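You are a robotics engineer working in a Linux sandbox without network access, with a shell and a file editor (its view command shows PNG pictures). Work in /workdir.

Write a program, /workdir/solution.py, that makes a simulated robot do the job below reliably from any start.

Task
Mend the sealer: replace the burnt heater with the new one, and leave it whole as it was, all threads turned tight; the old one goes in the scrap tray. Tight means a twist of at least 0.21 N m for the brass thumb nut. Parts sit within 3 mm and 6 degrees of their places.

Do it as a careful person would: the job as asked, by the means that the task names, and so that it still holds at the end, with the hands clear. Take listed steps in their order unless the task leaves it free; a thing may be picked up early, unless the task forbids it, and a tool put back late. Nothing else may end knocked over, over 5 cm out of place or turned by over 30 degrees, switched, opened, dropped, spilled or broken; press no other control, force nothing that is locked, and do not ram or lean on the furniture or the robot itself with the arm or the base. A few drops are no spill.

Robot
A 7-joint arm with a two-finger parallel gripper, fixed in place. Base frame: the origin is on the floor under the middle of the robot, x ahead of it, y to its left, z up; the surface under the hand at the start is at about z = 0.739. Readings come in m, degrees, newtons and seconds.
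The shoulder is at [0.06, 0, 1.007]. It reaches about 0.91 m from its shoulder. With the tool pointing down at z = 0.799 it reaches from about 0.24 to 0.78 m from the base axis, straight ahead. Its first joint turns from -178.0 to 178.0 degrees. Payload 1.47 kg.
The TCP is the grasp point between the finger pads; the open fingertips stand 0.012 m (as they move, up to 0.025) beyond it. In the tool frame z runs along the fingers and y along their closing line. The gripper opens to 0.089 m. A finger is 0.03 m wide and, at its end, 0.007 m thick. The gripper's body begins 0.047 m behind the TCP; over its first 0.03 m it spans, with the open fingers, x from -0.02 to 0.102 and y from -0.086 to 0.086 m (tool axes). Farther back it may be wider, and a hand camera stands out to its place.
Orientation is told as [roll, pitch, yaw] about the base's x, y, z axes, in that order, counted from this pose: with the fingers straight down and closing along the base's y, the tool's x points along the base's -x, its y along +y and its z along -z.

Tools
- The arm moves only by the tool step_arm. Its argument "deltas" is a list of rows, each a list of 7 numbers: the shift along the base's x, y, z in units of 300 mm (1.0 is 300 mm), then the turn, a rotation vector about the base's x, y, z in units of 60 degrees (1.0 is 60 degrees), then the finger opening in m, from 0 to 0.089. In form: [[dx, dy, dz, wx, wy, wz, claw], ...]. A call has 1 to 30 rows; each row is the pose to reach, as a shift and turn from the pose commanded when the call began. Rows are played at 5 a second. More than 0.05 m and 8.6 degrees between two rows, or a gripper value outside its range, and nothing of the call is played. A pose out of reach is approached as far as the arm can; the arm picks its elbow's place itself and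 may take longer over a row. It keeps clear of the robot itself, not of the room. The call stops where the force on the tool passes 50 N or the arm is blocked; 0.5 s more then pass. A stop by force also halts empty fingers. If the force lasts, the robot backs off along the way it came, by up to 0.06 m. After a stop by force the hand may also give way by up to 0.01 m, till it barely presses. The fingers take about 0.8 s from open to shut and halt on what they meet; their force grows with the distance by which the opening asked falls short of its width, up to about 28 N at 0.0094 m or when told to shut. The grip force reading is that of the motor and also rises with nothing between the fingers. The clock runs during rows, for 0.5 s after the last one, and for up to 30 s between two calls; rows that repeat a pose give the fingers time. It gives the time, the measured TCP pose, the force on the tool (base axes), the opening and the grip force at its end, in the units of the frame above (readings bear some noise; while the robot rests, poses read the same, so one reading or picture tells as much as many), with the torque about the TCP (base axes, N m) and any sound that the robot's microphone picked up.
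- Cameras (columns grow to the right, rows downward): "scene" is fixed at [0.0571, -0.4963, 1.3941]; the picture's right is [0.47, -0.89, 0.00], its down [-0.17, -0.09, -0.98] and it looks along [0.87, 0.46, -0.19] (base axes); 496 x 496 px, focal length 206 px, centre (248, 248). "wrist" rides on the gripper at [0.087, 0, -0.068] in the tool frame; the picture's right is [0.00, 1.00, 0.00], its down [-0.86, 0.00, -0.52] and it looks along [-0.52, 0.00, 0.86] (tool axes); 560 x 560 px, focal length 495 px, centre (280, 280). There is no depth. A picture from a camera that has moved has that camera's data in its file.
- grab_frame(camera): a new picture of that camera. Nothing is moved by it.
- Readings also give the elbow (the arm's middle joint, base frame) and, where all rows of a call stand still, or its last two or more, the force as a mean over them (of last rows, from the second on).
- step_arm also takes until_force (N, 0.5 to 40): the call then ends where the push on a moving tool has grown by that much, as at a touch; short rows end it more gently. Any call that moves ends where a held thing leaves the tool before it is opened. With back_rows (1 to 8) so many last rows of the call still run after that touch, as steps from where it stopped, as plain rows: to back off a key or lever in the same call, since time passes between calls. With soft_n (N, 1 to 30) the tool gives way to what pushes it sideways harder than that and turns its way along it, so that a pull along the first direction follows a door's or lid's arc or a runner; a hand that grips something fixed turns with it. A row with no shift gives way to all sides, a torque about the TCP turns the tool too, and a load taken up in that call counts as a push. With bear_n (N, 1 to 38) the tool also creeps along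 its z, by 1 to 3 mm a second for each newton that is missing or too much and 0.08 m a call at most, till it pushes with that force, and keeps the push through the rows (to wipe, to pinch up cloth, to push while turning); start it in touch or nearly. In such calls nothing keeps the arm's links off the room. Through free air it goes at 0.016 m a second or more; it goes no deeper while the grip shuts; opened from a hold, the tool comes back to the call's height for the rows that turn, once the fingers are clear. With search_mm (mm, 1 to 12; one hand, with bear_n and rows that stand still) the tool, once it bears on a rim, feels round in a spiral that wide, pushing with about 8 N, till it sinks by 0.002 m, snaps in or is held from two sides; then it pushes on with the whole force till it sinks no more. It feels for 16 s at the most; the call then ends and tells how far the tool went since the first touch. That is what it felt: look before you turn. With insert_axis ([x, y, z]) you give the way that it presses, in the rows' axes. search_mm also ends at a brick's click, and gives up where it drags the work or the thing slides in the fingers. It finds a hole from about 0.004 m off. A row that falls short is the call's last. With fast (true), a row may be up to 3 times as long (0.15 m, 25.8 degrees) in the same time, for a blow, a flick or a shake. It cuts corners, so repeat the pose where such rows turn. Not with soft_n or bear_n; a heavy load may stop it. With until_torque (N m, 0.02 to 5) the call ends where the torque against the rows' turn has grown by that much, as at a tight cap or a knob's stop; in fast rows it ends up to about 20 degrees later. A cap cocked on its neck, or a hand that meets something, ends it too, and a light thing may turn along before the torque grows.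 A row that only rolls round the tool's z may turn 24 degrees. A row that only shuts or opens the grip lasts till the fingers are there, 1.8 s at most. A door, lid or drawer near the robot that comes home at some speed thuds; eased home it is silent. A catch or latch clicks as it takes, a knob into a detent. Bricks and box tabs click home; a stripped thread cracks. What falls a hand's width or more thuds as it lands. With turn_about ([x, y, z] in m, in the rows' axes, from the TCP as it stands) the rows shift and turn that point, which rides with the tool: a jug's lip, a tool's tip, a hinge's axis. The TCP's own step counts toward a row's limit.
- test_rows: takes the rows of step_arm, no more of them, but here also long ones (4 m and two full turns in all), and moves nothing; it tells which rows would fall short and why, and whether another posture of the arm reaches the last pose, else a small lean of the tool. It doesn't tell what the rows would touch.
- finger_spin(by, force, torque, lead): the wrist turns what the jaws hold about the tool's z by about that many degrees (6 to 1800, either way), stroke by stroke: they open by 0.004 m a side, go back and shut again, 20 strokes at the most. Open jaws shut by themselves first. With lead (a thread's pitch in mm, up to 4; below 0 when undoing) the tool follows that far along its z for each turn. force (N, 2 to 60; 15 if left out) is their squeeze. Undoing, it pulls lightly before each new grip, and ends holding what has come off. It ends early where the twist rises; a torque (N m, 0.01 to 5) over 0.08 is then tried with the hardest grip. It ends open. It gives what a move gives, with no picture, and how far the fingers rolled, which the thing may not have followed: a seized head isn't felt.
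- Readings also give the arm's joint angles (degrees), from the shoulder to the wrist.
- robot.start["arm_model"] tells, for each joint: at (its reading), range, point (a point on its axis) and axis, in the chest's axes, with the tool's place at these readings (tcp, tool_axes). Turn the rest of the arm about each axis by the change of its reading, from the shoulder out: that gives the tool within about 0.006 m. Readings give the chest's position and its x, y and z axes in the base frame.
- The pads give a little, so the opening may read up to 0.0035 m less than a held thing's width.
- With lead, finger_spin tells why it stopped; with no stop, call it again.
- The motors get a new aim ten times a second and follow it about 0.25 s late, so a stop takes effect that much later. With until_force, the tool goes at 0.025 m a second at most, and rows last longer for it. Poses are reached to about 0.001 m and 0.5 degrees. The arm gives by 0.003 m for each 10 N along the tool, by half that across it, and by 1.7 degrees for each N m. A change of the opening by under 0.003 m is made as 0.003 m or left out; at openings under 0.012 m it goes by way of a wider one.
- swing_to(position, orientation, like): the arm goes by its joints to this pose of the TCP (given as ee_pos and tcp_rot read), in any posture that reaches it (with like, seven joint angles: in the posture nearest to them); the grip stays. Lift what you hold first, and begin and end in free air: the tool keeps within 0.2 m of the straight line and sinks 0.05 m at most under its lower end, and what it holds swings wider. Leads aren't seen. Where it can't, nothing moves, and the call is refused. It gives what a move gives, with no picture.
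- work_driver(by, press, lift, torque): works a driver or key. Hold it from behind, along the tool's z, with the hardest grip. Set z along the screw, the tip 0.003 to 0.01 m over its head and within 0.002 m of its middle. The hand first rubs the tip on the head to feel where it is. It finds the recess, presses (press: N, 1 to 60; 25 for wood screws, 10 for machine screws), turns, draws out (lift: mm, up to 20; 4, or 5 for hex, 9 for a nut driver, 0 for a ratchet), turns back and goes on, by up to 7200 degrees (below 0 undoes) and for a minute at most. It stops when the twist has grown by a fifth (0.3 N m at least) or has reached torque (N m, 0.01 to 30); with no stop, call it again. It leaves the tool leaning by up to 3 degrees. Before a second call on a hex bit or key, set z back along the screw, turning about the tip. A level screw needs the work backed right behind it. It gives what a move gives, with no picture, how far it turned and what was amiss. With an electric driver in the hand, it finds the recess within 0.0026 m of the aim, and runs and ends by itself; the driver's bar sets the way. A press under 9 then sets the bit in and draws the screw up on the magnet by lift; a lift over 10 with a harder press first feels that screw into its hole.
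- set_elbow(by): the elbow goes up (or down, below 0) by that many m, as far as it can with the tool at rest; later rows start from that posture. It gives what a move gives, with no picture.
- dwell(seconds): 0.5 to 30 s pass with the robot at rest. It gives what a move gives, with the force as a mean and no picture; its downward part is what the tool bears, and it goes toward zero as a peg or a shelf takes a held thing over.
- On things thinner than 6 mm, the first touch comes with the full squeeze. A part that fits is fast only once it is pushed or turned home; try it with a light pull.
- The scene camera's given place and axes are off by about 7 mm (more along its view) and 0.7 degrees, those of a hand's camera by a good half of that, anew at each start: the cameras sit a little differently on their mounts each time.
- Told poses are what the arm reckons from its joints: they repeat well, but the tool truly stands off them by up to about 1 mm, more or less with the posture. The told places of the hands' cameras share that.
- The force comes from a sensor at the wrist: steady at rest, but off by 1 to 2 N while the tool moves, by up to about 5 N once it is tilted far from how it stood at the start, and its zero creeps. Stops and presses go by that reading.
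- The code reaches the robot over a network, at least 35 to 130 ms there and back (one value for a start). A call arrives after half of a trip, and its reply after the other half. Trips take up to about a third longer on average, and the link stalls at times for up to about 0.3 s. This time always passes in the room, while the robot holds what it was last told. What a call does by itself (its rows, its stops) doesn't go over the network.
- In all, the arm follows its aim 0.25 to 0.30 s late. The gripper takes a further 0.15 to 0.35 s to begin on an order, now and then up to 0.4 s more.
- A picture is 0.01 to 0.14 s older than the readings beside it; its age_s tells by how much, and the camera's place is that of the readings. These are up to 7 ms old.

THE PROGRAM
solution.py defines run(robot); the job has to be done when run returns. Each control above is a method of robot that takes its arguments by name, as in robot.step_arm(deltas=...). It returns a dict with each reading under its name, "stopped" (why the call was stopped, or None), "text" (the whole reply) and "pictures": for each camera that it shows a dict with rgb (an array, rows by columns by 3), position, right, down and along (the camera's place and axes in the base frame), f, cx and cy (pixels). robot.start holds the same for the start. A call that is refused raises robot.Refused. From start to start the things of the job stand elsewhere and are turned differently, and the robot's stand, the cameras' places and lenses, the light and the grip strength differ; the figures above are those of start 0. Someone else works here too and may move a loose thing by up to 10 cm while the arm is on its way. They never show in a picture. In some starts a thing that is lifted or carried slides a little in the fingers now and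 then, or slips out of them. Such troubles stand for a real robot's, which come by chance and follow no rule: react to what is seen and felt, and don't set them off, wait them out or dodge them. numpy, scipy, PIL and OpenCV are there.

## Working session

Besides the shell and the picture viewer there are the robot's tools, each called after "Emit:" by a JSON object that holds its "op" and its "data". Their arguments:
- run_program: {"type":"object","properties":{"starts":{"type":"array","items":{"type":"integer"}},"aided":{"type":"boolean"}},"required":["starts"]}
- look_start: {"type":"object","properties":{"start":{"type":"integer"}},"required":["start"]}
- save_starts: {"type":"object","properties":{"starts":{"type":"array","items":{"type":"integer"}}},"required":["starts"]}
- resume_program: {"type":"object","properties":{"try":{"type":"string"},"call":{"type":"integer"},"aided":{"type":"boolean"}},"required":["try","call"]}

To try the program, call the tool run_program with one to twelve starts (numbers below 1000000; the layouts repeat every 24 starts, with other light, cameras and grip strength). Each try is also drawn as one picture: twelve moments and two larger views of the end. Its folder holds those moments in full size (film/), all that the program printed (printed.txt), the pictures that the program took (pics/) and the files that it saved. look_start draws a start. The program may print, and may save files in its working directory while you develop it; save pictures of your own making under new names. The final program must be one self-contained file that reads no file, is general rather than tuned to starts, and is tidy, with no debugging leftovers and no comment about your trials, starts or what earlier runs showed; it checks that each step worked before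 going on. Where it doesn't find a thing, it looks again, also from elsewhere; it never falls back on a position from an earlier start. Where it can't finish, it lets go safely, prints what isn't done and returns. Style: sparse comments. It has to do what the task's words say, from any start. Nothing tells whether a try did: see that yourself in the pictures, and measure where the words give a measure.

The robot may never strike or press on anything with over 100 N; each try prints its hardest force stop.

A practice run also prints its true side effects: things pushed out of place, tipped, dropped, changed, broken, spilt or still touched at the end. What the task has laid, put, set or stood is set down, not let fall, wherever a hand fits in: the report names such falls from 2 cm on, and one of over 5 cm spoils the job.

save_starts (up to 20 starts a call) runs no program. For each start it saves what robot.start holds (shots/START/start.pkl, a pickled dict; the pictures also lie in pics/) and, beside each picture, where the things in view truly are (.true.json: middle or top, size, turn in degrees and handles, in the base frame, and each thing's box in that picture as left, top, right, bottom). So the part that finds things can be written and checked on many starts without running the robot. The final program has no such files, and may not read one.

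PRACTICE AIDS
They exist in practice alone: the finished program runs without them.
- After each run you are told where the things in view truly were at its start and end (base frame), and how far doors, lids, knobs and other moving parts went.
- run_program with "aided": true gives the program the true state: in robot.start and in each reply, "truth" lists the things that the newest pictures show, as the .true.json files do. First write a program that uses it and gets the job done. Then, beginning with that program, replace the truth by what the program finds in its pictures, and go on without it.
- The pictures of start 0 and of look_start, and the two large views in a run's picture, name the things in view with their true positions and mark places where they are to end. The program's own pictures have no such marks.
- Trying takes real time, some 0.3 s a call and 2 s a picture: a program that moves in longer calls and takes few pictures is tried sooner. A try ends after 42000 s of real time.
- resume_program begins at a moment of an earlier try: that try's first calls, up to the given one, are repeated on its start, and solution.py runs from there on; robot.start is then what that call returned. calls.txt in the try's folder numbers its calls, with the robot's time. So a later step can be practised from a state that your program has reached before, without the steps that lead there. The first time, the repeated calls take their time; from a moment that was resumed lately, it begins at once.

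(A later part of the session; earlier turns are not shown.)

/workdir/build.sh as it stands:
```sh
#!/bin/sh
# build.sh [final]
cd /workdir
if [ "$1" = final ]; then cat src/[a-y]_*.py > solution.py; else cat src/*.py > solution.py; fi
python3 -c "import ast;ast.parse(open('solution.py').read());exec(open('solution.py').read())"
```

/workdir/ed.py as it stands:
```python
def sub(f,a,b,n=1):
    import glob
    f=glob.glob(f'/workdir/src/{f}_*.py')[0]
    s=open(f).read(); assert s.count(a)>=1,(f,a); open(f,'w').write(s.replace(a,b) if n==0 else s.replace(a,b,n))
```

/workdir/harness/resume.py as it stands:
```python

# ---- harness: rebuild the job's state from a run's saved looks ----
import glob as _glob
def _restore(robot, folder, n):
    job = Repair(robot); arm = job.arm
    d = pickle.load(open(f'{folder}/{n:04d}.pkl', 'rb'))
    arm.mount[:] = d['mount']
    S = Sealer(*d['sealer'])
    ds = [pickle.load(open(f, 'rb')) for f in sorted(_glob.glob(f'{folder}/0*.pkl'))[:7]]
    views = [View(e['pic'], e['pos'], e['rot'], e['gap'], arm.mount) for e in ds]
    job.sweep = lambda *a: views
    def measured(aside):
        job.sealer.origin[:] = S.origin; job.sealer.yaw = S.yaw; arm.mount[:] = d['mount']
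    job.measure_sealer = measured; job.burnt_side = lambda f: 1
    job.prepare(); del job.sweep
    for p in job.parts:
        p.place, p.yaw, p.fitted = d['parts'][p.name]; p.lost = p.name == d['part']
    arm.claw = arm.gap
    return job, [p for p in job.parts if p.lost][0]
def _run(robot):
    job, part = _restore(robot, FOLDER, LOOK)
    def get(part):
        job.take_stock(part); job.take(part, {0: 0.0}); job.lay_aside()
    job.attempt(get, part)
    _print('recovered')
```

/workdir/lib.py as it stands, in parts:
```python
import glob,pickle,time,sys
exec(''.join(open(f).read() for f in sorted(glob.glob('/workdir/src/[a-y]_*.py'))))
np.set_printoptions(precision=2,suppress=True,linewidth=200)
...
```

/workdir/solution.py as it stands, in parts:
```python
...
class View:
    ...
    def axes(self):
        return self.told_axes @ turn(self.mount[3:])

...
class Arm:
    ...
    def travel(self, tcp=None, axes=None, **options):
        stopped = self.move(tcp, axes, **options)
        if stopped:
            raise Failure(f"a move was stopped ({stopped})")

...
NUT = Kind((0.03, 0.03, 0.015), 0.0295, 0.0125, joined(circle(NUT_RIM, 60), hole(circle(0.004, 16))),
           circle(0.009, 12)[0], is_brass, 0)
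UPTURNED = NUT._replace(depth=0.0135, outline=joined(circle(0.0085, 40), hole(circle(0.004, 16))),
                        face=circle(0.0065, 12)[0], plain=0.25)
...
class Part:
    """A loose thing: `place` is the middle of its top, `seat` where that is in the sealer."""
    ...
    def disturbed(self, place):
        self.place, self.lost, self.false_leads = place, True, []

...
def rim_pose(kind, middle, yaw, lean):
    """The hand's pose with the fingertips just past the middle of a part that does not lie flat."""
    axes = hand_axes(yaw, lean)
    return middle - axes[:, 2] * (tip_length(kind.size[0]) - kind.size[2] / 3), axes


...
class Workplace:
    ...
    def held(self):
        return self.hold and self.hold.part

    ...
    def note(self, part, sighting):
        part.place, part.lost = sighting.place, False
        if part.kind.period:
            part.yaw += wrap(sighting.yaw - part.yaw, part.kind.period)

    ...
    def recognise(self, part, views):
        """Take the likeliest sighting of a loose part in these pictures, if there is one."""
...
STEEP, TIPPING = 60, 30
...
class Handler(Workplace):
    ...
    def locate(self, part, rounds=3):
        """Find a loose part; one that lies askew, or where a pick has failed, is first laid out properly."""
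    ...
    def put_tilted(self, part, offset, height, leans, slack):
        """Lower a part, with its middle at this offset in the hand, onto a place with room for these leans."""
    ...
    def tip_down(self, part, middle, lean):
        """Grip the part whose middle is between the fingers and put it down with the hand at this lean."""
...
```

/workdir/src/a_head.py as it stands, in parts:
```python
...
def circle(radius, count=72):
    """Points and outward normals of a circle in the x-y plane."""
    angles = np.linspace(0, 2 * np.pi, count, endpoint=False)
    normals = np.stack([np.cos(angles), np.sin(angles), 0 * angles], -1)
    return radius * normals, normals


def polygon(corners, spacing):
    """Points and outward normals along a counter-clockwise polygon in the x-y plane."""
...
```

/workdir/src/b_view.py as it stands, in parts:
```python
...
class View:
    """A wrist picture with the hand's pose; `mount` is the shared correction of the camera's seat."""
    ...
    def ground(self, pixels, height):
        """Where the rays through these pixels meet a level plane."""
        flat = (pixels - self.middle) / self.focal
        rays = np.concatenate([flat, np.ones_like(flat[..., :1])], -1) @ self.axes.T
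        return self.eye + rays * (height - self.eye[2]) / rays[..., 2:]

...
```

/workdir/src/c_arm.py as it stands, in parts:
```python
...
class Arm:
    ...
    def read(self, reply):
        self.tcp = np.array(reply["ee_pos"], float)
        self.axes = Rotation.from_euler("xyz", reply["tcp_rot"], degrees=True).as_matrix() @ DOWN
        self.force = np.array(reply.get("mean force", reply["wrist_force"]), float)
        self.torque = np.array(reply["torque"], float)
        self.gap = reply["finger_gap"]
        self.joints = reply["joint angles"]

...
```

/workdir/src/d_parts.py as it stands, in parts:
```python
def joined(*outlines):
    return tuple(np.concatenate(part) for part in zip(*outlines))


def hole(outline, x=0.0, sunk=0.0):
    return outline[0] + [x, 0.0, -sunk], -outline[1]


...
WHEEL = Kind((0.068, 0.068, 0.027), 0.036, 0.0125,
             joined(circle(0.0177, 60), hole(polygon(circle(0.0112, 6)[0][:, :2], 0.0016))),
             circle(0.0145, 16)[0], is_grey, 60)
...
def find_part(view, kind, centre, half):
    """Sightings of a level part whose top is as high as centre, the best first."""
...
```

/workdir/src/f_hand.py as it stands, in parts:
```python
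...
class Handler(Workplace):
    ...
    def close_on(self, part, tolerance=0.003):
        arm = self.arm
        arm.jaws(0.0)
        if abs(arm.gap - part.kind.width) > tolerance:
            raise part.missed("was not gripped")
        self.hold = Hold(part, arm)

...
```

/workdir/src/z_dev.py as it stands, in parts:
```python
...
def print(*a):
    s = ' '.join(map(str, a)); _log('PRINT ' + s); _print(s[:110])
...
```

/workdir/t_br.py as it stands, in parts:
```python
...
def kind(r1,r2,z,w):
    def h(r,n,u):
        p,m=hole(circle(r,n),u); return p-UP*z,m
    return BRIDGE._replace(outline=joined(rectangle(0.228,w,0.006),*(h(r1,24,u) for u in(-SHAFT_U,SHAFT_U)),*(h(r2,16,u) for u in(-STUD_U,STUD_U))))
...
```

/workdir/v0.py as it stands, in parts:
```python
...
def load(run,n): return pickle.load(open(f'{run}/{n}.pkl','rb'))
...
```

View /workdir/pics/m1.png

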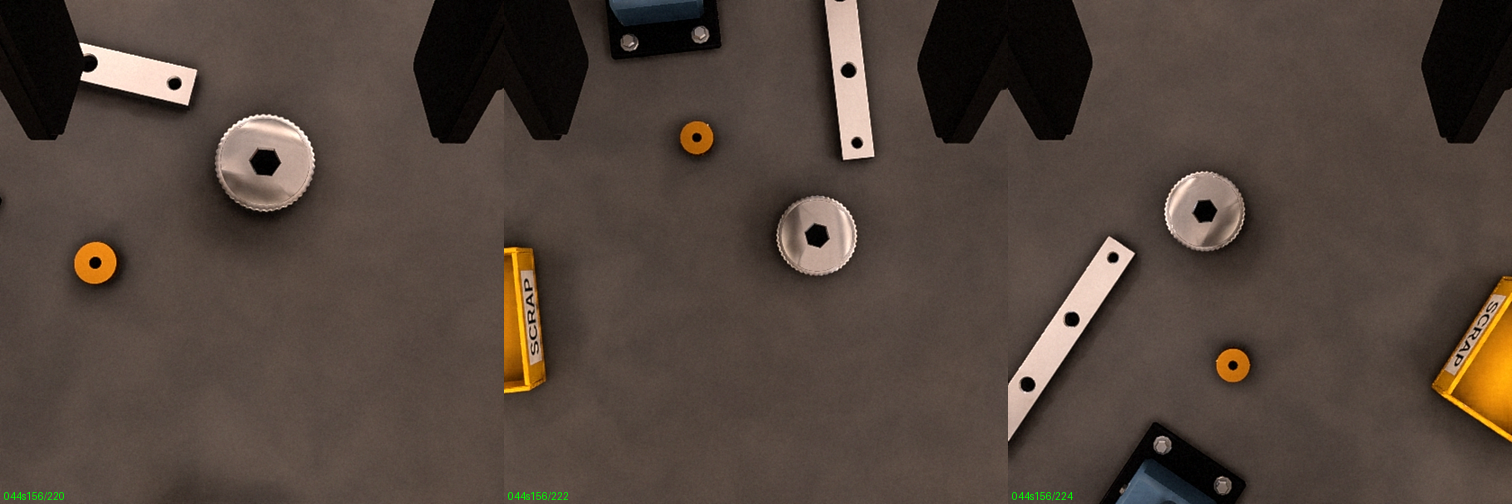

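```bash
cd /workdir && cp -r src src_draft6 && grep -n "UPTURNED\|recognise(" src/*.py; cat > t15.py <<'E'
import glob,pickle,sys
exec(''.join(open(f).read() for f in sorted(glob.glob('src/[a-y]_*.py'))))
def UW(r): return WHEEL._replace(outline=joined(circle(r, 72), hole(polygon(circle(0.0112, 6)[0][:, :2], 0.0016))), face=circle(0.024, 16)[0])
def test(f):
    d=pickle.load(open(f,'rb')); v=View(d['pic'],d['pos'],d['rot'],d['gap'],d['mount'])
    c=v.ground(v.middle,d['sealer'][0][2]+0.027); half=0.65*np.linalg.norm(c-v.eye)
    if 'sight' in d['where']: c,half=d['parts']['wheel'][0],0.04
    out=[]
    for k in (WHEEL,UW(0.033),UW(0.034),UW(0.035)):
        s=find_part(v,k,c,half)[:1]
        out.append(f'{s[0].score:.2f} {np.round((s[0].place-c)[:2]*1000,1)} y{s[0].yaw:.0f}' if s else '-')
    print(f[5:],d['where'][-22:],'g%.0f'%(d['gap']*1000),' | '.join(out))
import subprocess
for run in sys.argv[1:]:
  for lg in glob.glob(f'runs/{run}/log.txt'):
    ls=[l.split() for l in open(lg) if ' LOOK ' in l and l.split()[3]=='wheel' and ('look_at' in l or 'pick_up' in l)]
    for l in ls[:12]: test(lg.replace('log.txt',f'{int(l[0]):04d}.pkl'))
E
python3 t15.py 044_start156; grep -n "LOOK.*pick_up.sight wheel" -A1 runs/044_start156/log.txt; echo; python3 t15.py 044_start162 044_start155 044_start159 044_start166
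```

```text
src/d_parts.py:17:UPTURNED = NUT._replace(depth=0.0135, outline=joined(circle(0.0085, 40), hole(circle(0.004, 16))),
src/e_place.py:143:        boss = find_part(view, UPTURNED, part.place, 0.008) if part.kind is NUT else []
src/e_place.py:145:            part.kind, part.place = UPTURNED, boss[0].place
src/e_place.py:160:    def recognise(self, part, views):
src/f_hand.py:49:            seen = self.recognise(part, views)
src/f_hand.py:62:            on_edge = self.recognise(edge, views)
src/f_hand.py:114:        if part.kind is UPTURNED:
src/f_hand.py:266:        leans = {STEEP: 0.0} if part.kind is UPTURNED else leans
src/f_hand.py:303:            wanted = [STEEP] if part.kind is UPTURNED else leans
src/f_hand.py:306:            elif part.kind is UPTURNED:
src/g_job.py:38:            if not self.recognise(part, views):
src/g_job.py:97:        if not (self.recognise(self.tray, views) and self.recognise(old, views) and self.in_tray()):
044_start156/0220.pkl .locate.search.look_at g89 0.46 [-62.   -0.2] y35 | 0.83 [-61.9  -0.4] y37 | 0.91 [-62.   -0.5] y35 | 0.87 [-62.   -0.5] y42
044_start156/0222.pkl .locate.search.look_at g89 0.49 [-53.7  -3.5] y33 | 0.83 [-53.3  -3.5] y34 | 0.92 [-53.3  -3.6] y34 | 0.90 [-53.2  -3.6] y24
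044_start156/0224.pkl .locate.search.look_at g89 0.44 [-102.5  -62. ] y61 | 0.87 [-57.4   7.7] y34 | 0.92 [-57.5   7.5] y33 | 0.87 [-57.5   7.6] y13
044_start156/0305.pkl .locate.search.look_at g89 0.46 [-64.1   1.5] y34 | 0.81 [-64.1   1.3] y35 | 0.89 [-64.3   1.3] y33 | 0.84 [-64.1   1.2] y39
044_start156/0308.pkl .locate.search.look_at g89 0.52 [-56.4  -4.1] y36 | 0.85 [-56.2  -4.1] y36 | 0.91 [-56.3  -4.2] y34 | 0.86 [-56.2  -4.1] y58
044_start156/0361.pkl fit.take.pick_up.sight g89 0.39 [0.5 0.7] y33 | 0.59 [ 0.2 -0.6] y34 | 0.56 [ 0.3 -0.3] y44 | 0.47 [0.6 0.8] y34
044_start156/0365.pkl .locate.search.look_at g89 0.46 [-11.8  -3.6] y33 | 0.84 [-11.7  -3.7] y34 | 0.92 [-11.9  -3.9] y32 | 0.82 [-11.8  -3.8] y45
044_start156/0367.pkl .locate.search.look_at g89 0.44 [ 0.8 -7.1] y34 | 0.85 [ 0.9 -7.3] y33 | 0.90 [ 0.9 -7.3] y34 | 0.87 [ 0.8 -7.4] y35
044_start156/0369.pkl .locate.search.look_at g89 0.44 [-50.9 -62.3] y56 | 0.85 [-4.   6.3] y35 | 0.90 [-4.   6.3] y35 | 0.89 [-4.   6.3] y34
044_start156/0450.pkl .locate.search.look_at g89 0.45 [-10.9  -3.3] y34 | 0.83 [-10.8  -3.1] y34 | 0.90 [-11.   -3.2] y33 | 0.78 [-10.8  -3.2] y31
044_start156/0452.pkl .locate.search.look_at g89 0.44 [-44.4 -72.4] y51 | 0.82 [ 2.8 -5.2] y33 | 0.90 [ 2.7 -5.3] y36 | 0.86 [ 2.7 -5.3] y22
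044_start156/0455.pkl .locate.search.look_at g89 0.44 [-48.5 -63.1] y24 | 0.83 [-1.4  5.8] y37 | 0.89 [-1.4  5.9] y36 | 0.85 [-1.5  5.8] y33
537:361 LOOK fit.take.pick_up.sight wheel
538-   FIND 0.39 [-0.8 -0.4 -0. ] y33.3 | 0.21 [24.2  2.2  0. ] y13.1
--
1168:840 LOOK fit.take.pick_up.sight wheel
1169-   FIND 0.37 [-0.1  0.7  0. ] y34.1 | 0.22 [18.9  4.4 -0. ] y28.1

044_start162/0273.pkl fit.take.pick_up.sight g89 0.79 [-0.1 -0.7] y5 | 0.43 [-0.1 -0.6] y5 | 0.44 [-0.1 -0.4] y5 | 0.44 [-0.1 -0.4] y5
044_start162/0280.pkl .locate.search.look_at g88 0.79 [44.8 37.4] y7 | 0.77 [46.  38.3] y-3 | 0.74 [44.1 37.9] y13 | 0.69 [44.7 37.9] y7
044_start162/0282.pkl fit.take.pick_up.sight g88 0.75 [ 0.1 -0.1] y5 | 0.41 [-0.1  0. ] y6 | 0.41 [0.2 0.3] y5 | 0.44 [-0.1  0.1] y6
044_start162/0286.pkl fit.take.pick_up.sight g36 0.68 [-0.4 -0.1] y5 | 0.37 [-0.4  0. ] y5 | 0.37 [-0.4  0. ] y5 | 0.37 [-0.4  0.1] y6
044_start155/0270.pkl fit.take.pick_up.sight g89 0.77 [-0.3  0.5] y18 | 0.47 [-0.6  0.8] y18 | 0.44 [-0.5  0.8] y18 | 0.46 [-0.5  0.8] y18
044_start155/0274.pkl fit.take.pick_up.sight g36 0.71 [-0.1 -0.5] y18 | 0.37 [-0.2 -0.4] y19 | 0.37 [-0.2 -0.3] y18 | 0.39 [-0.2 -0.3] y19
044_start159/0277.pkl fit.take.pick_up.sight g89 0.75 [-0.6  0.5] y29 | 0.43 [-0.7  0.9] y28 | 0.42 [-0.8  0.6] y28 | 0.44 [-0.7  0.8] y28
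044_start159/0281.pkl fit.take.pick_up.sight g36 0.71 [ 0.7 -0.4] y27 | 0.36 [ 0.5 -0.3] y28 | 0.36 [ 0.5 -0.3] y28 | 0.37 [ 0.5 -0.3] y28
044_start166/0302.pkl fit.take.pick_up.sight g89 0.77 [0.5 0.4] y58 | 0.47 [0.6 0.5] y58 | 0.47 [0.6 0.5] y58 | 0.47 [0.6 0.5] y58
044_start166/0306.pkl fit.take.pick_up.sight g36 0.67 [-0.4 -0.1] y-2 | 0.35 [-0.3 -0.1] y-1 | 0.36 [-0.3 -0. ] y58 | 0.36 [-0.3 -0. ] y59
```

```bash
cd /workdir && python3 - <<'E'
from ed import sub
sub('d','''# plain: the score from which a sighting counts.
Kind = namedtuple("Kind", "size width depth outline face colour period plain", defaults=(0.5,))
''','''# plain: the score from which a sighting counts; upright, disc: for an upturned part, its proper kind and
# how far the middle of its widest disc lies below the top.
Kind = namedtuple("Kind", "size width depth outline face colour period plain upright disc", defaults=(0.5, None, 0.0))
HEX_BORE = hole(polygon(circle(0.0112, 6)[0][:, :2], 0.0016))
''')
sub('d','''UPTURNED = NUT._replace(depth=0.0135, outline=joined(circle(0.0085, 40), hole(circle(0.004, 16))),
                        face=circle(0.0065, 12)[0], plain=0.25)
''','''UPTURNED_NUT = NUT._replace(depth=0.0135, outline=joined(circle(0.0085, 40), hole(circle(0.004, 16))),
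                            face=circle(0.0065, 12)[0], plain=0.25, upright=NUT, disc=0.01)
''')
sub('d','''WHEEL = Kind((0.068, 0.068, 0.027), 0.036, 0.0125,
             joined(circle(0.0177, 60), hole(polygon(circle(0.0112, 6)[0][:, :2], 0.0016))),
             circle(0.0145, 16)[0], is_grey, 60)
''','''WHEEL = Kind((0.068, 0.068, 0.027), 0.036, 0.0125, joined(circle(0.0177, 60), HEX_BORE),
             circle(0.0145, 16)[0], is_grey, 60)
UPTURNED_WHEEL = WHEEL._replace(width=0.068, outline=joined(circle(0.0335, 72), HEX_BORE),
                                face=circle(0.024, 16)[0], plain=0.4, upright=WHEEL, disc=0.0065)
''')
sub('e','find_part(view, UPTURNED, part.place','find_part(view, UPTURNED_NUT, part.place')
sub('e','part.kind, part.place = UPTURNED, boss','part.kind, part.place = UPTURNED_NUT, boss')
sub('e','''"""Take the likeliest sighting of a loose part in these pictures, if there is one."""''','''"""Take the likeliest sighting of a loose part in these pictures; gives its score, or 0."""''')
sub('e','''            self.note(part, best)
        return bool(best)''','''            self.note(part, best)
        return best_score if best else 0.0''')
sub('e','self.held.kind is WHEEL else','self.held.kind.size == WHEEL.size else')
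sub('f','''"""Tells whether the part could be found in another pose and was moved."""''','''"""Deal with a part that lies in another pose; tells whether it has to be looked for anew."""''')
sub('f','''        elif part.kind is not WHEEL:
''','''        elif part.kind is WHEEL:
            upturned = Part(part.name, UPTURNED_WHEEL, fitted=False)
            if self.recognise(upturned, views) > max(seen, WHEEL.plain) + 0.25:
                part.kind = UPTURNED_WHEEL
                part.disturbed(upturned.place)
                return True
        elif not part.kind.upright:
''')
sub('f','''        if part.kind is UPTURNED:
            part.kind = NUT
''','''        part.kind = part.kind.upright or part.kind
''')
sub('f','''        """Right the held nut: stand it on its rim, grip it anew and tip it onto its boss."""
        nut = self.held
        disc = self.hold.offset - 0.01 * self.hold.axes[:, 2]
        stood = self.put_tilted(nut, disc, NUT.size[0] / 2, [STEEP - 90, TIPPING], 0.007)
        nut.kind = NUT
        self.arm.travel(*rim_pose(NUT, stood.place, stood.yaw, TIPPING), angle=6, rest=2)
        self.tip_down(nut, stood.place, -TIPPING)
        self.locate(nut)
''','''        """Right the held part: stand it on its rim, grip it anew and tip it onto its underside."""
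        part = self.held
        disc = self.hold.offset - part.kind.disc * self.hold.axes[:, 2]
        stood = self.put_tilted(part, disc, part.kind.size[0] / 2, [STEEP - 90, TIPPING], 0.007)
        part.kind = part.kind.upright
        self.arm.travel(*rim_pose(part.kind, stood.place, stood.yaw, TIPPING), angle=6, rest=2)
        self.tip_down(part, stood.place, -TIPPING)
        self.locate(part)
''')
sub('f','part.kind is UPTURNED ','part.kind.upright ',0)
sub('f','part.kind is UPTURNED:','part.kind.upright:',0)
E
grep -n "UPTURNED\b" src/*.py; ./build.sh; cat harness/resume.py >> solution.py; echo "FOLDER='/workdir/runs/044_start156'; LOOK=220" >> solution.py
```

```text
(no output)
```

Emit:
{"op": "resume_program", "data": {"try": "044_start156", "call": 218, "aided": true}}

```text
start 156: the program ran to its end; ended at 484 s after 40 calls; force stops 0; side effects: none; picture: runs/045_start156/film.png
truly, at the start (base frame, m): insulating washer middle [0.672, -0.204, 0.788], turned -95.0 degrees; insulating washer middle [0.667, -0.273, 0.788], turned -95.0 degrees; heater middle [0.54, -0.283, 0.754], turned 129.0 degrees; heater middle [0.667, -0.273, 0.804], turned -95.0 degrees; knurled fin wheel middle [0.672, -0.204, 0.829], turned -95.0 degrees; knurled fin wheel middle [0.667, -0.273, 0.829], turned -95.0 degrees; bronze wheel collar middle [0.672, -0.204, 0.848], turned -95.0 degrees; bronze wheel collar middle [0.667, -0.273, 0.848], turned -95.0 degrees; bearing bridge middle [0.669, -0.239, 0.86], turned -95.0 degrees; brass thumb nut middle [0.678, -0.139, 0.873], turned -95.0 degrees; brass thumb nut middle [0.661, -0.338, 0.873], turned -95.0 degrees; burnt heater middle [0.672, -0.204, 0.804], turned -95.0 degrees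; scrap tray top [0.888, 0.104, 0.747], turned -95.0 degrees
truly, at the end (base frame, m): insulating washer middle [0.672, -0.204, 0.788], turned -95.0 degrees; heater middle [0.54, -0.283, 0.754], turned 129.0 degrees; heater middle [0.667, -0.273, 0.804], turned -95.0 degrees; knurled fin wheel middle [0.637, 0.085, 0.757], turned 85.0 degrees; knurled fin wheel middle [0.667, -0.273, 0.829], turned -95.0 degrees; bronze wheel collar middle [0.444, -0.3, 0.749], turned -95.0 degrees; bronze wheel collar middle [0.667, -0.273, 0.848], turned -95.0 degrees; bearing bridge middle [0.521, -0.086, 0.748], turned -95.0 degrees; brass thumb nut middle [0.668, -0.017, 0.751], turned -49.0 degrees; brass thumb nut middle [0.537, -0.388, 0.751], turned -49.0 degrees; burnt heater middle [0.672, -0.204, 0.804], turned -95.0 degrees; scrap tray top [0.888, 0.104, 0.747], turned -95.0 degrees; scrap tray middle [0.888, 0.104, 0.758], turned -95.0 degrees
recovered
```

```bash
cd /workdir && sed 's/get.take_stock.find_again.//; s/ q-\?[0-9][-0-9,]*//' runs/045_start156/log.txt | cut -c1-150 | grep -v "^   FIND 0.[12]" | head -60
```

```text
   FIND 0.88 [-102.6  -29.6  -68.8] y0.0
   FIND 0.87 [-131.   198.3  -88. ] y0.0
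   FIND 0.84 [  97.6 -244.6   65.6] y85.4 | 0.26 [  90.1 -304.    60.6] y82.9
   FIND 0.86 [127.7 103.6  85.1] y85.0 | 0.22 [89.8 87.8 59.8] y84.5
1 t410 locate.search.look_at.go_over p316.6,-73.5,221.4 r-0.2,25.1,-171.7 F0.5,-0.3,0.9 T-0.12,0.04,-0.06 g88.7  
2 LOOK locate.search.look_at wheel
   FIND 0.48 [-56.3  -9.2 -26.3] y34.1 | 0.45 [-102.2   51.3  -48.1] y53.7
   FIND 0.89 [-56.5  -9.  -26.4] y35.5 | 0.25 [-35.1  -0.3 -16.4] y44.1
3 t413 locate.locate.search.look_at.go_over p324.0,-89.2,220.8 r-0.4,15.0,-170.6 F0.4,-0.1,0.7 T-0.11,0.03,-0.04 g88.7  
4 LOOK locate.locate.search.look_at wheel
   FIND 0.90 [-14.4   2.2  -3.9] y34.1 | 0.22 [ 45.4 117.   11.3] y30.0
5 t419 get.take.pick_up.go_over p328.4,-110.7,84.5 r-0.3,60.0,78.8 F0.8,-0.3,1.7 T0.14,-0.02,0.02 g88.7  
6 LOOK get.take.pick_up.sight wheel
   FIND 0.58 [-0.   0.5 -0. ] y33.7 | 0.20 [ 0.7 20.2  1. ] y22.6
7 t421 get.take.pick_up.reach_down.travel p328.3,-110.9,49.5 r-0.4,60.0,78.4 F1.1,0.0,1.4 T0.07,-0.01,0.01 g84.0  
8 t423 get.take.pick_up.reach_down p328.0,-111.1,24.7 r-0.4,60.0,78.3 F0.9,-0.2,1.8 T0.14,-0.03,0.02 g84.0  
9 t425 get.take.pick_up.close_on.jaws p328.1,-111.2,24.8 r-0.4,60.0,78.3 F0.7,-0.1,1.8 T0.17,0.04,0.03 g67.7  
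10 LOOK get.take.pick_up.sight wheel
   FIND 0.57 [-0.  -0.6 -0. ] y34.5
11 t426 get.take.pick_up.travel p328.0,-111.4,54.2 r-0.3,60.0,78.4 F0.9,-0.3,-1.9 T0.21,-0.05,0.03 g67.3  
12 t431 get.take.turn_over.put_tilted.go_over p294.8,-79.3,83.0 r-0.2,-30.0,86.8 F-0.4,0.2,-3.5 T-0.06,0.04,-0.01 g67.3  
13 t432 get.take.turn_over.put_tilted.travel p295.6,-79.4,53.5 r-0.2,-30.0,86.8 F-0.4,0.2,-3.6 T-0.05,0.05,0.00 g67.3  
14 t435 get.take.turn_over.put_tilted p295.6,-78.5,43.3 r-0.2,-30.0,86.8 F-0.4,0.6,-2.2 T-0.08,0.05,0.00 g67.3  stopped in row 13: the force on the to
15 t437 get.take.turn_over.put_tilted.let_go.jaws p295.6,-79.0,43.6 r-0.3,-30.0,86.8 F-0.3,0.4,0.8 T-0.05,0.07,0.00 g74.8  
16 t438 get.take.turn_over.put_tilted.travel p295.5,-79.3,45.5 r-0.2,-30.0,86.8 F-0.6,0.4,0.4 T0.00,0.05,0.00 g74.8  
17 t441 get.take.turn_over.travel p304.7,-80.8,42.9 r-0.4,30.0,86.7 F0.4,0.7,1.5 T-0.02,0.02,-0.04 g75.1  
18 t442 get.take.turn_over.tip_down.jaws p305.1,-80.6,44.2 r-0.4,30.0,86.7 F1.1,2.1,4.0 T0.02,-0.07,-0.02 g67.7  
19 t444 get.take.turn_over.tip_down.travel p304.7,-81.5,72.5 r-0.1,30.1,86.8 F0.6,0.2,-2.8 T-0.01,0.06,-0.04 g67.7  
20 t447 get.take.turn_over.tip_down.put_tilted.go_over p293.9,-80.8,83.5 r-0.1,-29.9,87.0 F-0.7,-0.1,-3.2 T-0.03,-0.01,-0.04 g67.7  
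21 t448 get.take.turn_over.tip_down.put_tilted.travel p293.9,-81.3,53.2 r-0.1,-29.9,86.9 F-0.5,-0.3,-3.5 T-0.04,-0.01,-0.05 g67.7  
22 t454 get.take.turn_over.tip_down.put_tilted p293.9,-80.8,30.1 r-0.1,-29.9,86.9 F-0.4,0.5,-2.9 T-0.04,0.08,0.01 g67.7  stopped in row 28: the force 
23 t456 get.take.turn_over.tip_down.put_tilted.let_go.jaws p293.9,-80.8,30.2 r-0.1,-29.9,86.9 F-0.4,0.0,0.5 T-0.02,0.02,-0.02 g88.1  
24 t457 get.take.turn_over.tip_down.put_tilted.travel p293.8,-80.7,32.3 r-0.1,-29.9,86.9 F-0.2,-0.1,0.3 T-0.04,0.00,-0.04 g88.1  
25 t458 get.take.turn_over.tip_down.travel p294.1,-80.6,82.4 r-0.2,-29.9,86.9 F-0.7,0.1,0.9 T-0.01,0.01,-0.03 g88.1  
26 t463 get.take.turn_over.locate.search.look_at.go_over p300.5,-76.1,221.7 r0.0,19.8,-173.1 F-0.1,0.0,0.9 T-0.02,0.07,-0.02 g88.1  
27 LOOK get.take.turn_over.locate.search.look_at wheel
   FIND 0.80 [-4.9  4.  -1.8] y13.0 | 0.45 [-82.7  38.7 -29.8] y55.9
28 t468 get.take.pick_up.go_over p297.7,-73.5,99.0 r0.1,0.0,88.1 F0.2,0.2,0.7 T-0.06,0.04,-0.03 g88.1  
29 LOOK get.take.pick_up.sight wheel
   FIND 0.75 [0.1 0.1 0. ] y15.4 | 0.27 [26.8 -4.7 -0. ] y59.6
30 t470 get.take.pick_up.reach_down.travel p297.8,-73.5,63.9 r0.1,-0.1,90.4 F-0.1,0.4,1.0 T-0.02,0.07,-0.01 g52.0  
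31 t472 get.take.pick_up.reach_down p298.0,-73.4,38.8 r0.1,-0.1,90.4 F0.0,0.2,0.8 T-0.03,0.04,-0.02 g52.0  
32 t474 get.take.pick_up.close_on.jaws p298.0,-73.5,38.9 r0.1,-0.1,90.4 F-0.3,-0.9,1.4 T-0.01,-0.03,-0.03 g35.7  
33 LOOK get.take.pick_up.sight wheel
   FIND 0.73 [-0.3  0.1  0. ] y13.4
34 t475 get.take.pick_up.travel p297.2,-73.6,69.1 r0.2,-0.1,90.4 F-0.1,0.3,-3.3 T-0.02,0.06,-0.03 g35.7  
35 t477 get.lay_aside.set_down.go_over p318.9,-60.0,78.7 r0.2,-0.1,101.8 F-0.0,0.7,-3.1 T-0.02,0.13,-0.02 g35.7  
36 LOOK get.lay_aside.set_down.has_slid wheel true-held wheel [ 0.1  0.  -0.1] yaw 85.0 tilt 0
   FIND 0.79 [ 0.7 -0.2 -0. ] y24.5
37 t479 get.lay_aside.set_down p318.9,-60.2,43.7 r0.2,-0.1,102.3 F-0.4,-0.1,-3.0 T0.03,0.00,-0.02 g35.7  
38 t482 get.lay_aside.set_down p319.0,-59.3,38.9 r0.1,-0.1,102.3 F-0.3,0.3,-1.3 T0.05,0.00,-0.03 g35.7  stopped in row 10: the force on the tool chang
39 t483 get.lay_aside.set_down.let_go.jaws p319.1,-59.3,38.9 r0.1,-0.1,102.3 F-0.3,0.0,0.9 T0.01,0.02,-0.02 g51.3  
40 t484 get.lay_aside.set_down.travel p320.0,-60.3,89.3 r0.1,-0.1,102.3 F-0.1,0.1,0.5 T-0.01,0.03,-0.02 g51.3  
```

```bash
cd /workdir; cat > tt.py <<'E'
import sys,glob,re
for lg in sorted(glob.glob(f'runs/{sys.argv[1]}/log.txt')):
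    ls=[l for l in open(lg)]
    out=[];cur=None
    for l in ls:
        w=l.split()
        if len(w)<7 or not w[3].startswith('p'): continue
        if not w[2].startswith('turn_tight'): continue
        z=float(w[3].split(',')[2]); u=float(w[3][1:].split(',')[0]); yaw=float(w[4].split(',')[2]); T=float(w[6].split(',')[2]); F=float(w[5].split(',')[2])
        if w[2].endswith('grip_on_stud.close_on.jaws'): cur=dict(u=u,y0=yaw,sd=[],T=[],z=[],F=[]); out.append(cur)
        elif w[2].endswith('screw_down.stroke'): cur['sd'].append(round((cur['y0']-yaw+20)%360-20))
        elif w[2].endswith('tighten.stroke'): cur['T'].append(round(T*100)); cur['z'].append(z); cur['F'].append(abs(F))
    print(lg[9:-8])
    for c in out: print('   ','L' if c['u']>0 else 'R',c['sd'],c['T'],'dz %.1f F %.0f'%(max(c['z'] or [0])-min(c['z'] or [0]),max(c['F'] or [0])))
E
python3 tt.py '044_*'; grep -B7 -A3 "PRINT Try" runs/044_start158/log.txt | cut -c1-210
```

```text
start155
    R [43] [13, 10, 9, 3, 19, 31, 29, 38] dz 0.5 F 0
    L [50] [6, 18, 17, 20, 24, 30, 32, 39] dz 0.1 F 1
    R [1] [19, 17, 10, 6, 10, 21, 25, 27, 32, 35, 39] dz 1.0 F 1
start156
start157
    R [43] [19, 16, 9, 8, 16, 30, 35, 45] dz 1.1 F 2
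    L [49] [23, 18, 18, 7, 14, 25, 31, 37, 39] dz 0.3 F 1
    R [1] [16, 16, 11, 7, 19, 4, 26, 31, 32, 36, 36, 44] dz 0.7 F 4
start158
    R [44] [17, 40, 39] dz 0.0 F 0
    L [45] [10, 22, 30, 30, 27, 19, 17, 19, 17, 14, 17, 24, 32, 38, 40] dz 0.4 F 4
    R [1] [28, 28, 32, 40, 38] dz 0.1 F 3
start159
    R [43] [21, 13, 12, 8, 17, 30, 37, 43] dz 0.6 F 5
    L [47] [21, 13, 29, 35, 40, 44] dz 0.1 F 1
    R [1] [18, 16, 13, 6, 15, 25, 26, 27, 30, 33, 38, 41] dz 0.8 F 5
start160
    R [46] [16, 13, 11, 22, 32, 39, 39] dz 0.4 F 1
    L [47] [18, 25, 28, 30, 37, 35, 31] dz 0.2 F 0
    R [2] [17, 13, 8, 17, 16, 22, 25, 27, 33, 36, 39] dz 0.6 F 2
start161
    R [46] [16, 12, 6, 18, 22, 36, 38, 42] dz 0.4 F 3
    L [48] [24, 20, 27, 27, 26, 22, 21, 16, 13, -22, 19, 28, 34, 35, 42] dz 0.5 F 4
    R [1] [16, 13, 12, 18, 20, 22, 26, 32, 33, 41] dz 0.5 F 0
start162
    R [46] [14, 11, 8, 22, 30, 37, 43] dz 0.7 F 2
    L [49] [20, 28, 32, 37, 33, 31, 28, 27, 14, 21, 20, 14, 7, 20, 29, 41, 40] dz 0.7 F 2
    R [0] [14, 10, 18, 20, 23, 26, 31, 34, 22, 37, 44, 51] dz 0.8 F 2
start163
    R [43] [14, 9, 6, 18, 22, 36, 42] dz 0.6 F 0
    L [46] [21, 23, 26, 25, 21, 22, 18, 14, 14, 6, 16, 26, 30, 32, 40] dz 0.7 F 3
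    R [0] [16, 10, 7, 10, 14, 18, 26, 29, 34, 35, 40] dz 0.6 F 0
start164
    R [43] [13, 10, 12, 24, 15, 40, 44, 43] dz 0.4 F 0
    L [46] [22, 20, 17, 35, 19, 45, 52] dz 0.2 F 1
    R [0] [11, 9, 12, 17, 22, 22, 26, 33, 36, 41] dz 0.6 F 0
start165
    R [45] [14, 17, 11, 25, 32, 36, 41] dz 0.6 F 0
    L [50] [15, 24, 29, 35, 33, 34, 6, 24, 18, 23, 16, 15, 15, 5, 18, 26, 39, 42] dz 0.5 F 3
    R [1] [11, 5, 12, 16, 19, 22, 29, 29, 36, 38] dz 0.4 F 4
start166
    R [43] [11, 26, 23, 18, 17, 10, 18, 19, 33, 37, 35, 42] dz 0.4 F 1
    L [48] [20, 25, 32, 32, 30, 27, 16, 19, 15, 13, 8, 11, 24, 31, 37, 41] dz 0.5 F 1
    R [1] [25, 26, 37, 29, 30, 32, 21, 25, 22, 18, 15, 7, 26, 31, 42, 48] dz 0.4 F 1
43 t63 prepare.measure_sealer.feel_bridge.travel p2.2,-1.9,183.9 r0.1,0.1,-10.0 F-0.1,-0.3,-0.2 T0.04,0.01,0.01 g0.0 q52,64,19,25,-17,92,-110  
44 t64 prepare.measure_sealer.feel_bridge.travel p0.0,0.0,160.5 r0.1,0.1,-10.0 F0.1,-0.1,-0.4 T0.02,-0.02,0.00 g0.0 q50,61,20,35,-17,86,-109  
45 t69 prepare.measure_sealer.feel_bridge p0.0,-0.2,147.4 r0.1,0.1,-10.0 F-0.0,-0.1,0.4 T-0.03,-0.01,0.00 g0.0 q49,60,20,39,-17,83,-109  stopped in row 20: the force on the tool changed by as much as
46 t70 prepare.measure_sealer.feel_bridge.travel p0.7,-2.3,182.9 r0.1,0.1,-10.0 F-0.0,-0.2,-0.9 T0.02,0.01,0.00 g0.0 q56,66,2,20,-2,94,-114  
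47 t72 prepare.measure_sealer.feel_bridge.travel p-0.7,-28.0,193.1 r-0.2,0.3,-10.0 F0.5,-0.3,-0.6 T0.04,-0.06,-0.01 g68.4 q55,78,1,-4,-1,107,-115  
48 t72 back_off p-1.1,-28.1,193.0 r-0.2,0.4,-10.1 F0.4,0.1,-0.4 T-0.03,-0.06,0.00 g88.8 q55,77,1,-3,-1,106,-115  
49 t73 back_off p-1.1,-28.1,193.0 r-0.2,0.4,-10.1 F0.4,-0.2,-0.7 T0.03,-0.07,-0.01 g88.8 q55,77,1,-3,-1,106,-115  
PRINT Trying again: a move was stopped (the arm fell short)
50 t76 prepare.sweep.swing p74.6,-190.6,498.0 r0.3,20.0,-124.8 F0.2,-0.6,-0.1 T0.09,-0.05,0.00 g88.8 q59,-5,-4,83,-1,82,0  
51 t78 prepare.sweep.swing p96.8,-63.8,518.2 r-0.1,33.8,-118.2 F0.4,-0.3,-0.3 T0.05,-0.06,-0.03 g88.8 q62,7,0,73,-0,67,0  
52 t78 prepare.sweep p96.9,-63.8,517.8 r-0.2,34.0,-118.2 F-0.1,-0.4,-0.7 T0.09,-0.03,0.01 g88.8 q62,6,0,73,0,66,0  
--
   FIND 0.21 [-206.5  269.  -138.3] y116.6 | 0.21 [-218.   270.2 -146. ] y115.9
97 t158 remove.unscrew.grip_on_stud.go_over p68.3,-20.7,189.4 r-0.4,0.0,-156.6 F0.1,-0.1,-0.4 T0.01,-0.03,-0.01 g88.8 q67,42,-11,63,8,76,34  
98 t160 remove.unscrew.grip_on_stud.go_over p100.8,-1.4,168.9 r-0.1,0.0,134.0 F0.2,-0.0,-0.6 T0.00,-0.03,0.00 g88.8 q76,46,-21,61,15,76,103  
99 t162 remove.unscrew.grip_on_stud.reach_down.travel p100.6,-1.3,166.2 r-0.2,0.0,134.0 F0.2,-0.0,-0.4 T0.01,-0.02,0.00 g45.1 q76,46,-21,62,15,75,103  
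100 t164 remove.unscrew.grip_on_stud.reach_down p99.7,-0.4,145.5 r-0.8,0.0,133.9 F0.8,-0.5,0.8 T-0.01,-0.12,-0.01 g45.1 q76,46,-20,65,15,71,103  stopped in row 7: the force on the tool changed by as much as 
101 t165 back_off p100.8,-1.5,145.9 r-0.1,-0.1,134.0 F0.5,0.1,1.2 T-0.03,-0.03,0.00 g45.1 q76,46,-20,64,15,72,103  
102 t167 back_off p100.0,-1.3,177.5 r-0.1,-0.1,133.9 F0.3,-0.4,-0.7 T0.03,-0.07,0.01 g45.1 q75,45,-20,60,15,77,103  
PRINT Trying again: the left thumb nut left no room for the fingers
103 t171 remove.take_stock.find_again.hover_over_seat.go_over p100.5,-1.3,184.6 r0.3,0.1,-79.3 F0.3,0.2,-0.1 T-0.05,-0.05,0.01 g88.3 q60,44,7,60,-5,77,-34  
104 t174 remove.take_stock.find_again.hover_over_seat.go_over p101.1,-0.8,184.1 r0.6,-0.2,-10.1 F0.2,0.3,-0.3 T-0.04,-0.04,-0.01 g88.3 q55,44,16,60,-11,76,-101  
105 LOOK remove.take_stock.find_again left thumb nut
```

```bash
cd /workdir && grep -v FIND runs/044_start158/log.txt | sed -n '88,116p' | cut -c1-170; grep -m4 "grip_on_stud" runs/044_start157/log.txt | cut -c1-170
```

```text
87 LOOK prepare.measure_sealer.look_from None
88 t129 prepare.measure_sealer.look_from.travel p100.9,-15.3,185.1 r-0.1,-0.3,-9.8 F0.1,-0.0,-0.3 T0.00,-0.02,-0.01 g88.8 q47,43,29,65,-20,77,-97  
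89 LOOK prepare.measure_sealer.look_from None
90 t131 prepare.measure_sealer.look_from.travel p-100.0,-14.9,185.1 r10.4,-6.3,-10.5 F0.1,0.3,0.1 T-0.04,0.01,-0.01 g88.8 q37,53,26,50,-22,68,-113  
91 LOOK prepare.measure_sealer.look_from None
92 t135 prepare.measure_sealer.feel_bridge.travel p1.5,-0.9,184.7 r0.3,-0.4,-9.6 F-0.4,-0.0,-0.4 T0.02,0.05,-0.01 g0.0 q53,67,19,18,-18,95,-111  
93 t136 prepare.measure_sealer.feel_bridge.travel p0.5,-0.8,160.0 r0.2,-0.3,-9.7 F0.0,0.2,-0.2 T-0.02,-0.02,0.00 g0.0 q50,59,18,38,-16,84,-110  
94 t141 prepare.measure_sealer.feel_bridge p0.4,-0.2,147.7 r0.2,-0.3,-9.7 F0.1,-0.1,0.4 T0.00,-0.01,0.00 g0.0 q50,59,18,41,-16,82,-109  stopped in row 21: the force on th
95 t142 prepare.measure_sealer.feel_bridge.travel p0.8,-1.6,175.6 r-0.1,0.0,-10.1 F-0.2,-0.2,-0.3 T0.02,0.04,0.00 g0.0 q52,63,15,27,-14,90,-111  
96 t144 prepare.measure_sealer.feel_bridge.travel p0.3,-62.2,189.8 r-0.1,-0.2,-10.1 F-0.1,-0.1,-0.2 T0.01,0.02,-0.01 g88.8 q46,38,13,68,-8,74,-112  
97 t158 remove.unscrew.grip_on_stud.go_over p68.3,-20.7,189.4 r-0.4,0.0,-156.6 F0.1,-0.1,-0.4 T0.01,-0.03,-0.01 g88.8 q67,42,-11,63,8,76,34  
98 t160 remove.unscrew.grip_on_stud.go_over p100.8,-1.4,168.9 r-0.1,0.0,134.0 F0.2,-0.0,-0.6 T0.00,-0.03,0.00 g88.8 q76,46,-21,61,15,76,103  
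99 t162 remove.unscrew.grip_on_stud.reach_down.travel p100.6,-1.3,166.2 r-0.2,0.0,134.0 F0.2,-0.0,-0.4 T0.01,-0.02,0.00 g45.1 q76,46,-21,62,15,75,103  
100 t164 remove.unscrew.grip_on_stud.reach_down p99.7,-0.4,145.5 r-0.8,0.0,133.9 F0.8,-0.5,0.8 T-0.01,-0.12,-0.01 g45.1 q76,46,-20,65,15,71,103  stopped in row 7: the for
101 t165 back_off p100.8,-1.5,145.9 r-0.1,-0.1,134.0 F0.5,0.1,1.2 T-0.03,-0.03,0.00 g45.1 q76,46,-20,64,15,72,103  
102 t167 back_off p100.0,-1.3,177.5 r-0.1,-0.1,133.9 F0.3,-0.4,-0.7 T0.03,-0.07,0.01 g45.1 q75,45,-20,60,15,77,103  
PRINT Trying again: the left thumb nut left no room for the fingers
103 t171 remove.take_stock.find_again.hover_over_seat.go_over p100.5,-1.3,184.6 r0.3,0.1,-79.3 F0.3,0.2,-0.1 T-0.05,-0.05,0.01 g88.3 q60,44,7,60,-5,77,-34  
104 t174 remove.take_stock.find_again.hover_over_seat.go_over p101.1,-0.8,184.1 r0.6,-0.2,-10.1 F0.2,0.3,-0.3 T-0.04,-0.04,-0.01 g88.3 q55,44,16,60,-11,76,-101  
105 LOOK remove.take_stock.find_again left thumb nut
106 t180 remove.unscrew.grip_on_stud.go_over p100.7,-0.9,185.1 r0.5,0.0,-156.9 F0.1,0.3,-0.5 T-0.04,-0.01,-0.01 g88.3 q68,45,-7,58,4,78,39  
107 t183 remove.unscrew.grip_on_stud.go_over p101.5,-0.8,178.5 r0.8,-0.1,134.1 F0.1,0.1,-0.1 T-0.02,-0.02,0.00 g88.3 q75,47,-20,57,15,79,103  
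108 t184 remove.unscrew.grip_on_stud.reach_down.travel p101.1,-1.1,175.8 r0.9,-0.1,134.1 F0.2,0.2,-0.1 T-0.03,-0.04,0.00 g45.1 q75,47,-20,58,15,78,103  
109 t186 remove.unscrew.grip_on_stud.reach_down p100.4,-1.3,148.9 r0.9,-0.1,134.1 F0.3,0.0,0.1 T-0.02,-0.06,0.00 g45.1 q75,47,-20,61,15,75,103  
110 t188 remove.unscrew.grip_on_stud.close_on.jaws p99.5,-0.1,149.0 r0.6,-0.1,134.1 F-1.8,3.8,-0.3 T0.05,-0.03,0.00 g29.5 q75,47,-20,62,15,74,103  
111 t191 remove.unscrew.stroke p99.6,-0.0,148.9 r0.3,0.1,154.0 F-1.7,3.8,-0.5 T-0.01,-0.04,-0.04 g29.5 q73,46,-16,62,12,73,84  
112 t193 remove.unscrew.stroke p100.8,0.2,149.3 r0.7,0.3,-60.9 F-1.2,4.4,0.1 T-0.09,0.00,-0.03 g29.5 q59,44,8,65,-6,71,-52  
113 t194 remove.unscrew.stroke p100.8,-0.2,149.4 r0.6,0.2,-6.1 F-1.2,3.5,-0.5 T-0.03,-0.02,-0.04 g29.5 q53,46,19,64,-14,72,-104  
114 t196 remove.unscrew.regrip.let_go.jaws p100.8,-1.1,149.4 r0.6,0.2,-6.1 F0.5,0.2,-0.6 T-0.04,-0.09,-0.01 g38.9 q53,45,19,65,-14,72,-104  
48 t81 remove.unscrew.grip_on_stud.go_over p75.2,-14.5,200.0 r-0.1,-0.1,76.9 F-0.0,0.3,-0.5 T0.03,0.04,0.00 g88.8 q-42,35,-0,72,0,73,61  
49 t84 remove.unscrew.grip_on_stud.go_over p99.3,-0.3,178.8 r0.0,0.2,30.1 F-0.1,-0.0,-0.3 T0.01,-0.02,0.00 g88.8 q-34,40,-9,68,6,72,107  
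50 t85 remove.unscrew.grip_on_stud.reach_down.travel p99.3,0.1,175.8 r0.0,0.2,30.1 F-0.1,-0.1,-0.2 T0.01,-0.01,0.00 g45.6 q-34,40,-9,68,6,72,107  
51 t87 remove.unscrew.grip_on_stud.reach_down p99.5,-0.0,148.7 r0.0,0.2,30.1 F0.1,0.1,0.0 T0.01,0.03,0.00 g45.6 q-34,41,-9,71,6,68,107  
```

```bash
cd /workdir && cat > solution.py <<'E'
def run(robot):
    r = robot.step_arm(deltas=[[0,0,0.0373/0.3,0,0,0,0]])
    print({k: v for k, v in r.items() if k not in ('pictures','text')}.keys()); print(r['text'][:900], r['stopped'])
    r = robot.step_arm(deltas=[[0,0,0.01/0.3,0,0,0,0],[0,0,0.02/0.3,0,0,0,0],[0,0,-0.02/0.3,0,0,0,0]])
    print(r['text'][:300], r['stopped'])
E
```

```text
(no output)
```

Emit:
{"op": "resume_program", "data": {"try": "044_start158", "call": 94}}

```text
start 158: the program ran to its end; ended at 143 s after 2 calls; force stops 0; side effects: none; picture: runs/046_start158/film.png
truly, at the start (base frame, m): insulating washer middle [0.419, 0.59, 0.794], turned -10.0 degrees; insulating washer middle [0.487, 0.578, 0.794], turned -10.0 degrees; heater middle [0.45, 0.448, 0.76], turned 143.0 degrees; heater middle [0.486, 0.578, 0.81], turned -10.0 degrees; knurled fin wheel middle [0.419, 0.59, 0.835], turned -10.0 degrees; knurled fin wheel middle [0.487, 0.578, 0.835], turned -10.0 degrees; bearing bridge middle [0.453, 0.584, 0.866], turned -10.0 degrees; brass thumb nut middle [0.354, 0.602, 0.879], turned -10.0 degrees; brass thumb nut middle [0.551, 0.567, 0.879], turned -10.0 degrees; burnt heater middle [0.419, 0.59, 0.81], turned -10.0 degrees; scrap tray top [0.186, 0.593, 0.753], turned 128.0 degrees
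truly, at the end (base frame, m): insulating washer middle [0.487, 0.578, 0.794], turned -10.0 degrees; heater middle [0.45, 0.448, 0.76], turned 143.0 degrees; knurled fin wheel middle [0.419, 0.59, 0.835], turned -10.0 degrees; knurled fin wheel middle [0.487, 0.578, 0.835], turned -10.0 degrees; bronze wheel collar middle [0.419, 0.59, 0.854], turned -10.0 degrees; bronze wheel collar middle [0.487, 0.578, 0.854], turned -10.0 degrees; bearing bridge middle [0.453, 0.584, 0.866], turned -10.0 degrees; brass thumb nut middle [0.354, 0.602, 0.879], turned -10.0 degrees; scrap tray top [0.186, 0.593, 0.753], turned 128.0 degrees; leaflet middle [0.476, 0.866, 0.882], turned 6.0 degrees; scrap tray middle [0.186, 0.593, 0.764], turned 128.0 degrees
dict_keys(['stopped', 'time_s', 'ee_pos', 'tcp_rot', 'wrist_force', 'torque', 'finger_gap', 'grip_force', 'joint angles', 'elbow', "joints allow a turn about the tool's z of", 'chest position', 'chest axes'])
time_s: 142.4
ee_pos: [0.4513, 0.5833, 0.9327]
tcp_rot: [0.1, -0.4, -9.7]
wrist_force: [0.0, 0.2, 0.1]
torque: [-0.03, 0.0, 0.0]
finger_gap: 0.0
grip_force: 21.4
joint angles: [52.5, 65.0, 18.7, 22.8, -17.3, 93.0, -110.7]
elbow: [0.2209, 0.2379, 1.086]
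joints allow a turn about the tool's z of: [0.0, 0.0]
chest position: [-0.0001, 0.0002, 1.0071]
chest axes: [[1.0, 0.0, 0.0], [0.0, 1.0, 0.0], [0.0, 0.0, 1.0]] None
time_s: 143.3
ee_pos: [0.4512, 0.583, 0.9323]
tcp_rot: [0.0, -0.4, -9.7]
wrist_force: [-0.1, 0.3, -0.2]
torque: [-0.05, -0.02, -0.01]
finger_gap: 0.0
grip_force: 21.2
joint angles: [52.5, 65.0, 18.7, 22.9, -17.3, 93.1, -110.7]
elbow: [0.2209, 0.2369, 1.0861]
out of reach, approached as far as the ar None
```

```bash
cd /workdir && cat > solution.py <<'E'
def run(robot):
    r = robot.step_arm(deltas=[[0,0,0.0373/0.3,0,0,0,0]])
    r = robot.step_arm(deltas=[[0,0,0.01/0.3,0,0,0,0]])
    print(list(r.keys())[3:]); print(r['text'][255:560], r['stopped'])
E
```

```text
(no output)
```

Emit:
{"op": "resume_program", "data": {"try": "044_start158", "call": 94}}

```text
start 158: the program ran to its end; ended at 143 s after 2 calls; force stops 0; side effects: none; picture: runs/047_start158/film.png
truly, at the start (base frame, m): insulating washer middle [0.419, 0.59, 0.794], turned -10.0 degrees; insulating washer middle [0.487, 0.578, 0.794], turned -10.0 degrees; heater middle [0.45, 0.448, 0.76], turned 143.0 degrees; heater middle [0.486, 0.578, 0.81], turned -10.0 degrees; knurled fin wheel middle [0.419, 0.59, 0.835], turned -10.0 degrees; knurled fin wheel middle [0.487, 0.578, 0.835], turned -10.0 degrees; bearing bridge middle [0.453, 0.584, 0.866], turned -10.0 degrees; brass thumb nut middle [0.354, 0.602, 0.879], turned -10.0 degrees; brass thumb nut middle [0.551, 0.567, 0.879], turned -10.0 degrees; burnt heater middle [0.419, 0.59, 0.81], turned -10.0 degrees; scrap tray top [0.186, 0.593, 0.753], turned 128.0 degrees
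truly, at the end (base frame, m): insulating washer middle [0.487, 0.578, 0.794], turned -10.0 degrees; heater middle [0.45, 0.448, 0.76], turned 143.0 degrees; knurled fin wheel middle [0.419, 0.59, 0.835], turned -10.0 degrees; knurled fin wheel middle [0.487, 0.578, 0.835], turned -10.0 degrees; bronze wheel collar middle [0.419, 0.59, 0.854], turned -10.0 degrees; bronze wheel collar middle [0.487, 0.578, 0.854], turned -10.0 degrees; bearing bridge middle [0.453, 0.584, 0.866], turned -10.0 degrees; brass thumb nut middle [0.354, 0.602, 0.879], turned -10.0 degrees; scrap tray top [0.186, 0.593, 0.753], turned 128.0 degrees; leaflet middle [0.476, 0.866, 0.882], turned 6.0 degrees; scrap tray middle [0.186, 0.593, 0.764], turned 128.0 degrees
['ee_pos', 'tcp_rot', 'wrist_force', 'torque', 'finger_gap', 'grip_force', 'joint angles', 'elbow', 'out of reach, approached as far as the arm can', "joints allow a turn about the tool's z of", 'chest position', 'chest axes', 'pictures']
61]
out of reach, approached as far as the arm can: row 1 (row 1: the arm is stretched; short by 0.011 m and 0.0 degrees)
joints allow a turn about the tool's z of: [290.0, -60.0]
chest position: [-0.0001, 0.0002, 1.0071]
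chest axes: [[1.0, 0.0, 0.0], [0.0, 1.0, 0.0], [0.0, 0.0, 1.0]] None
```

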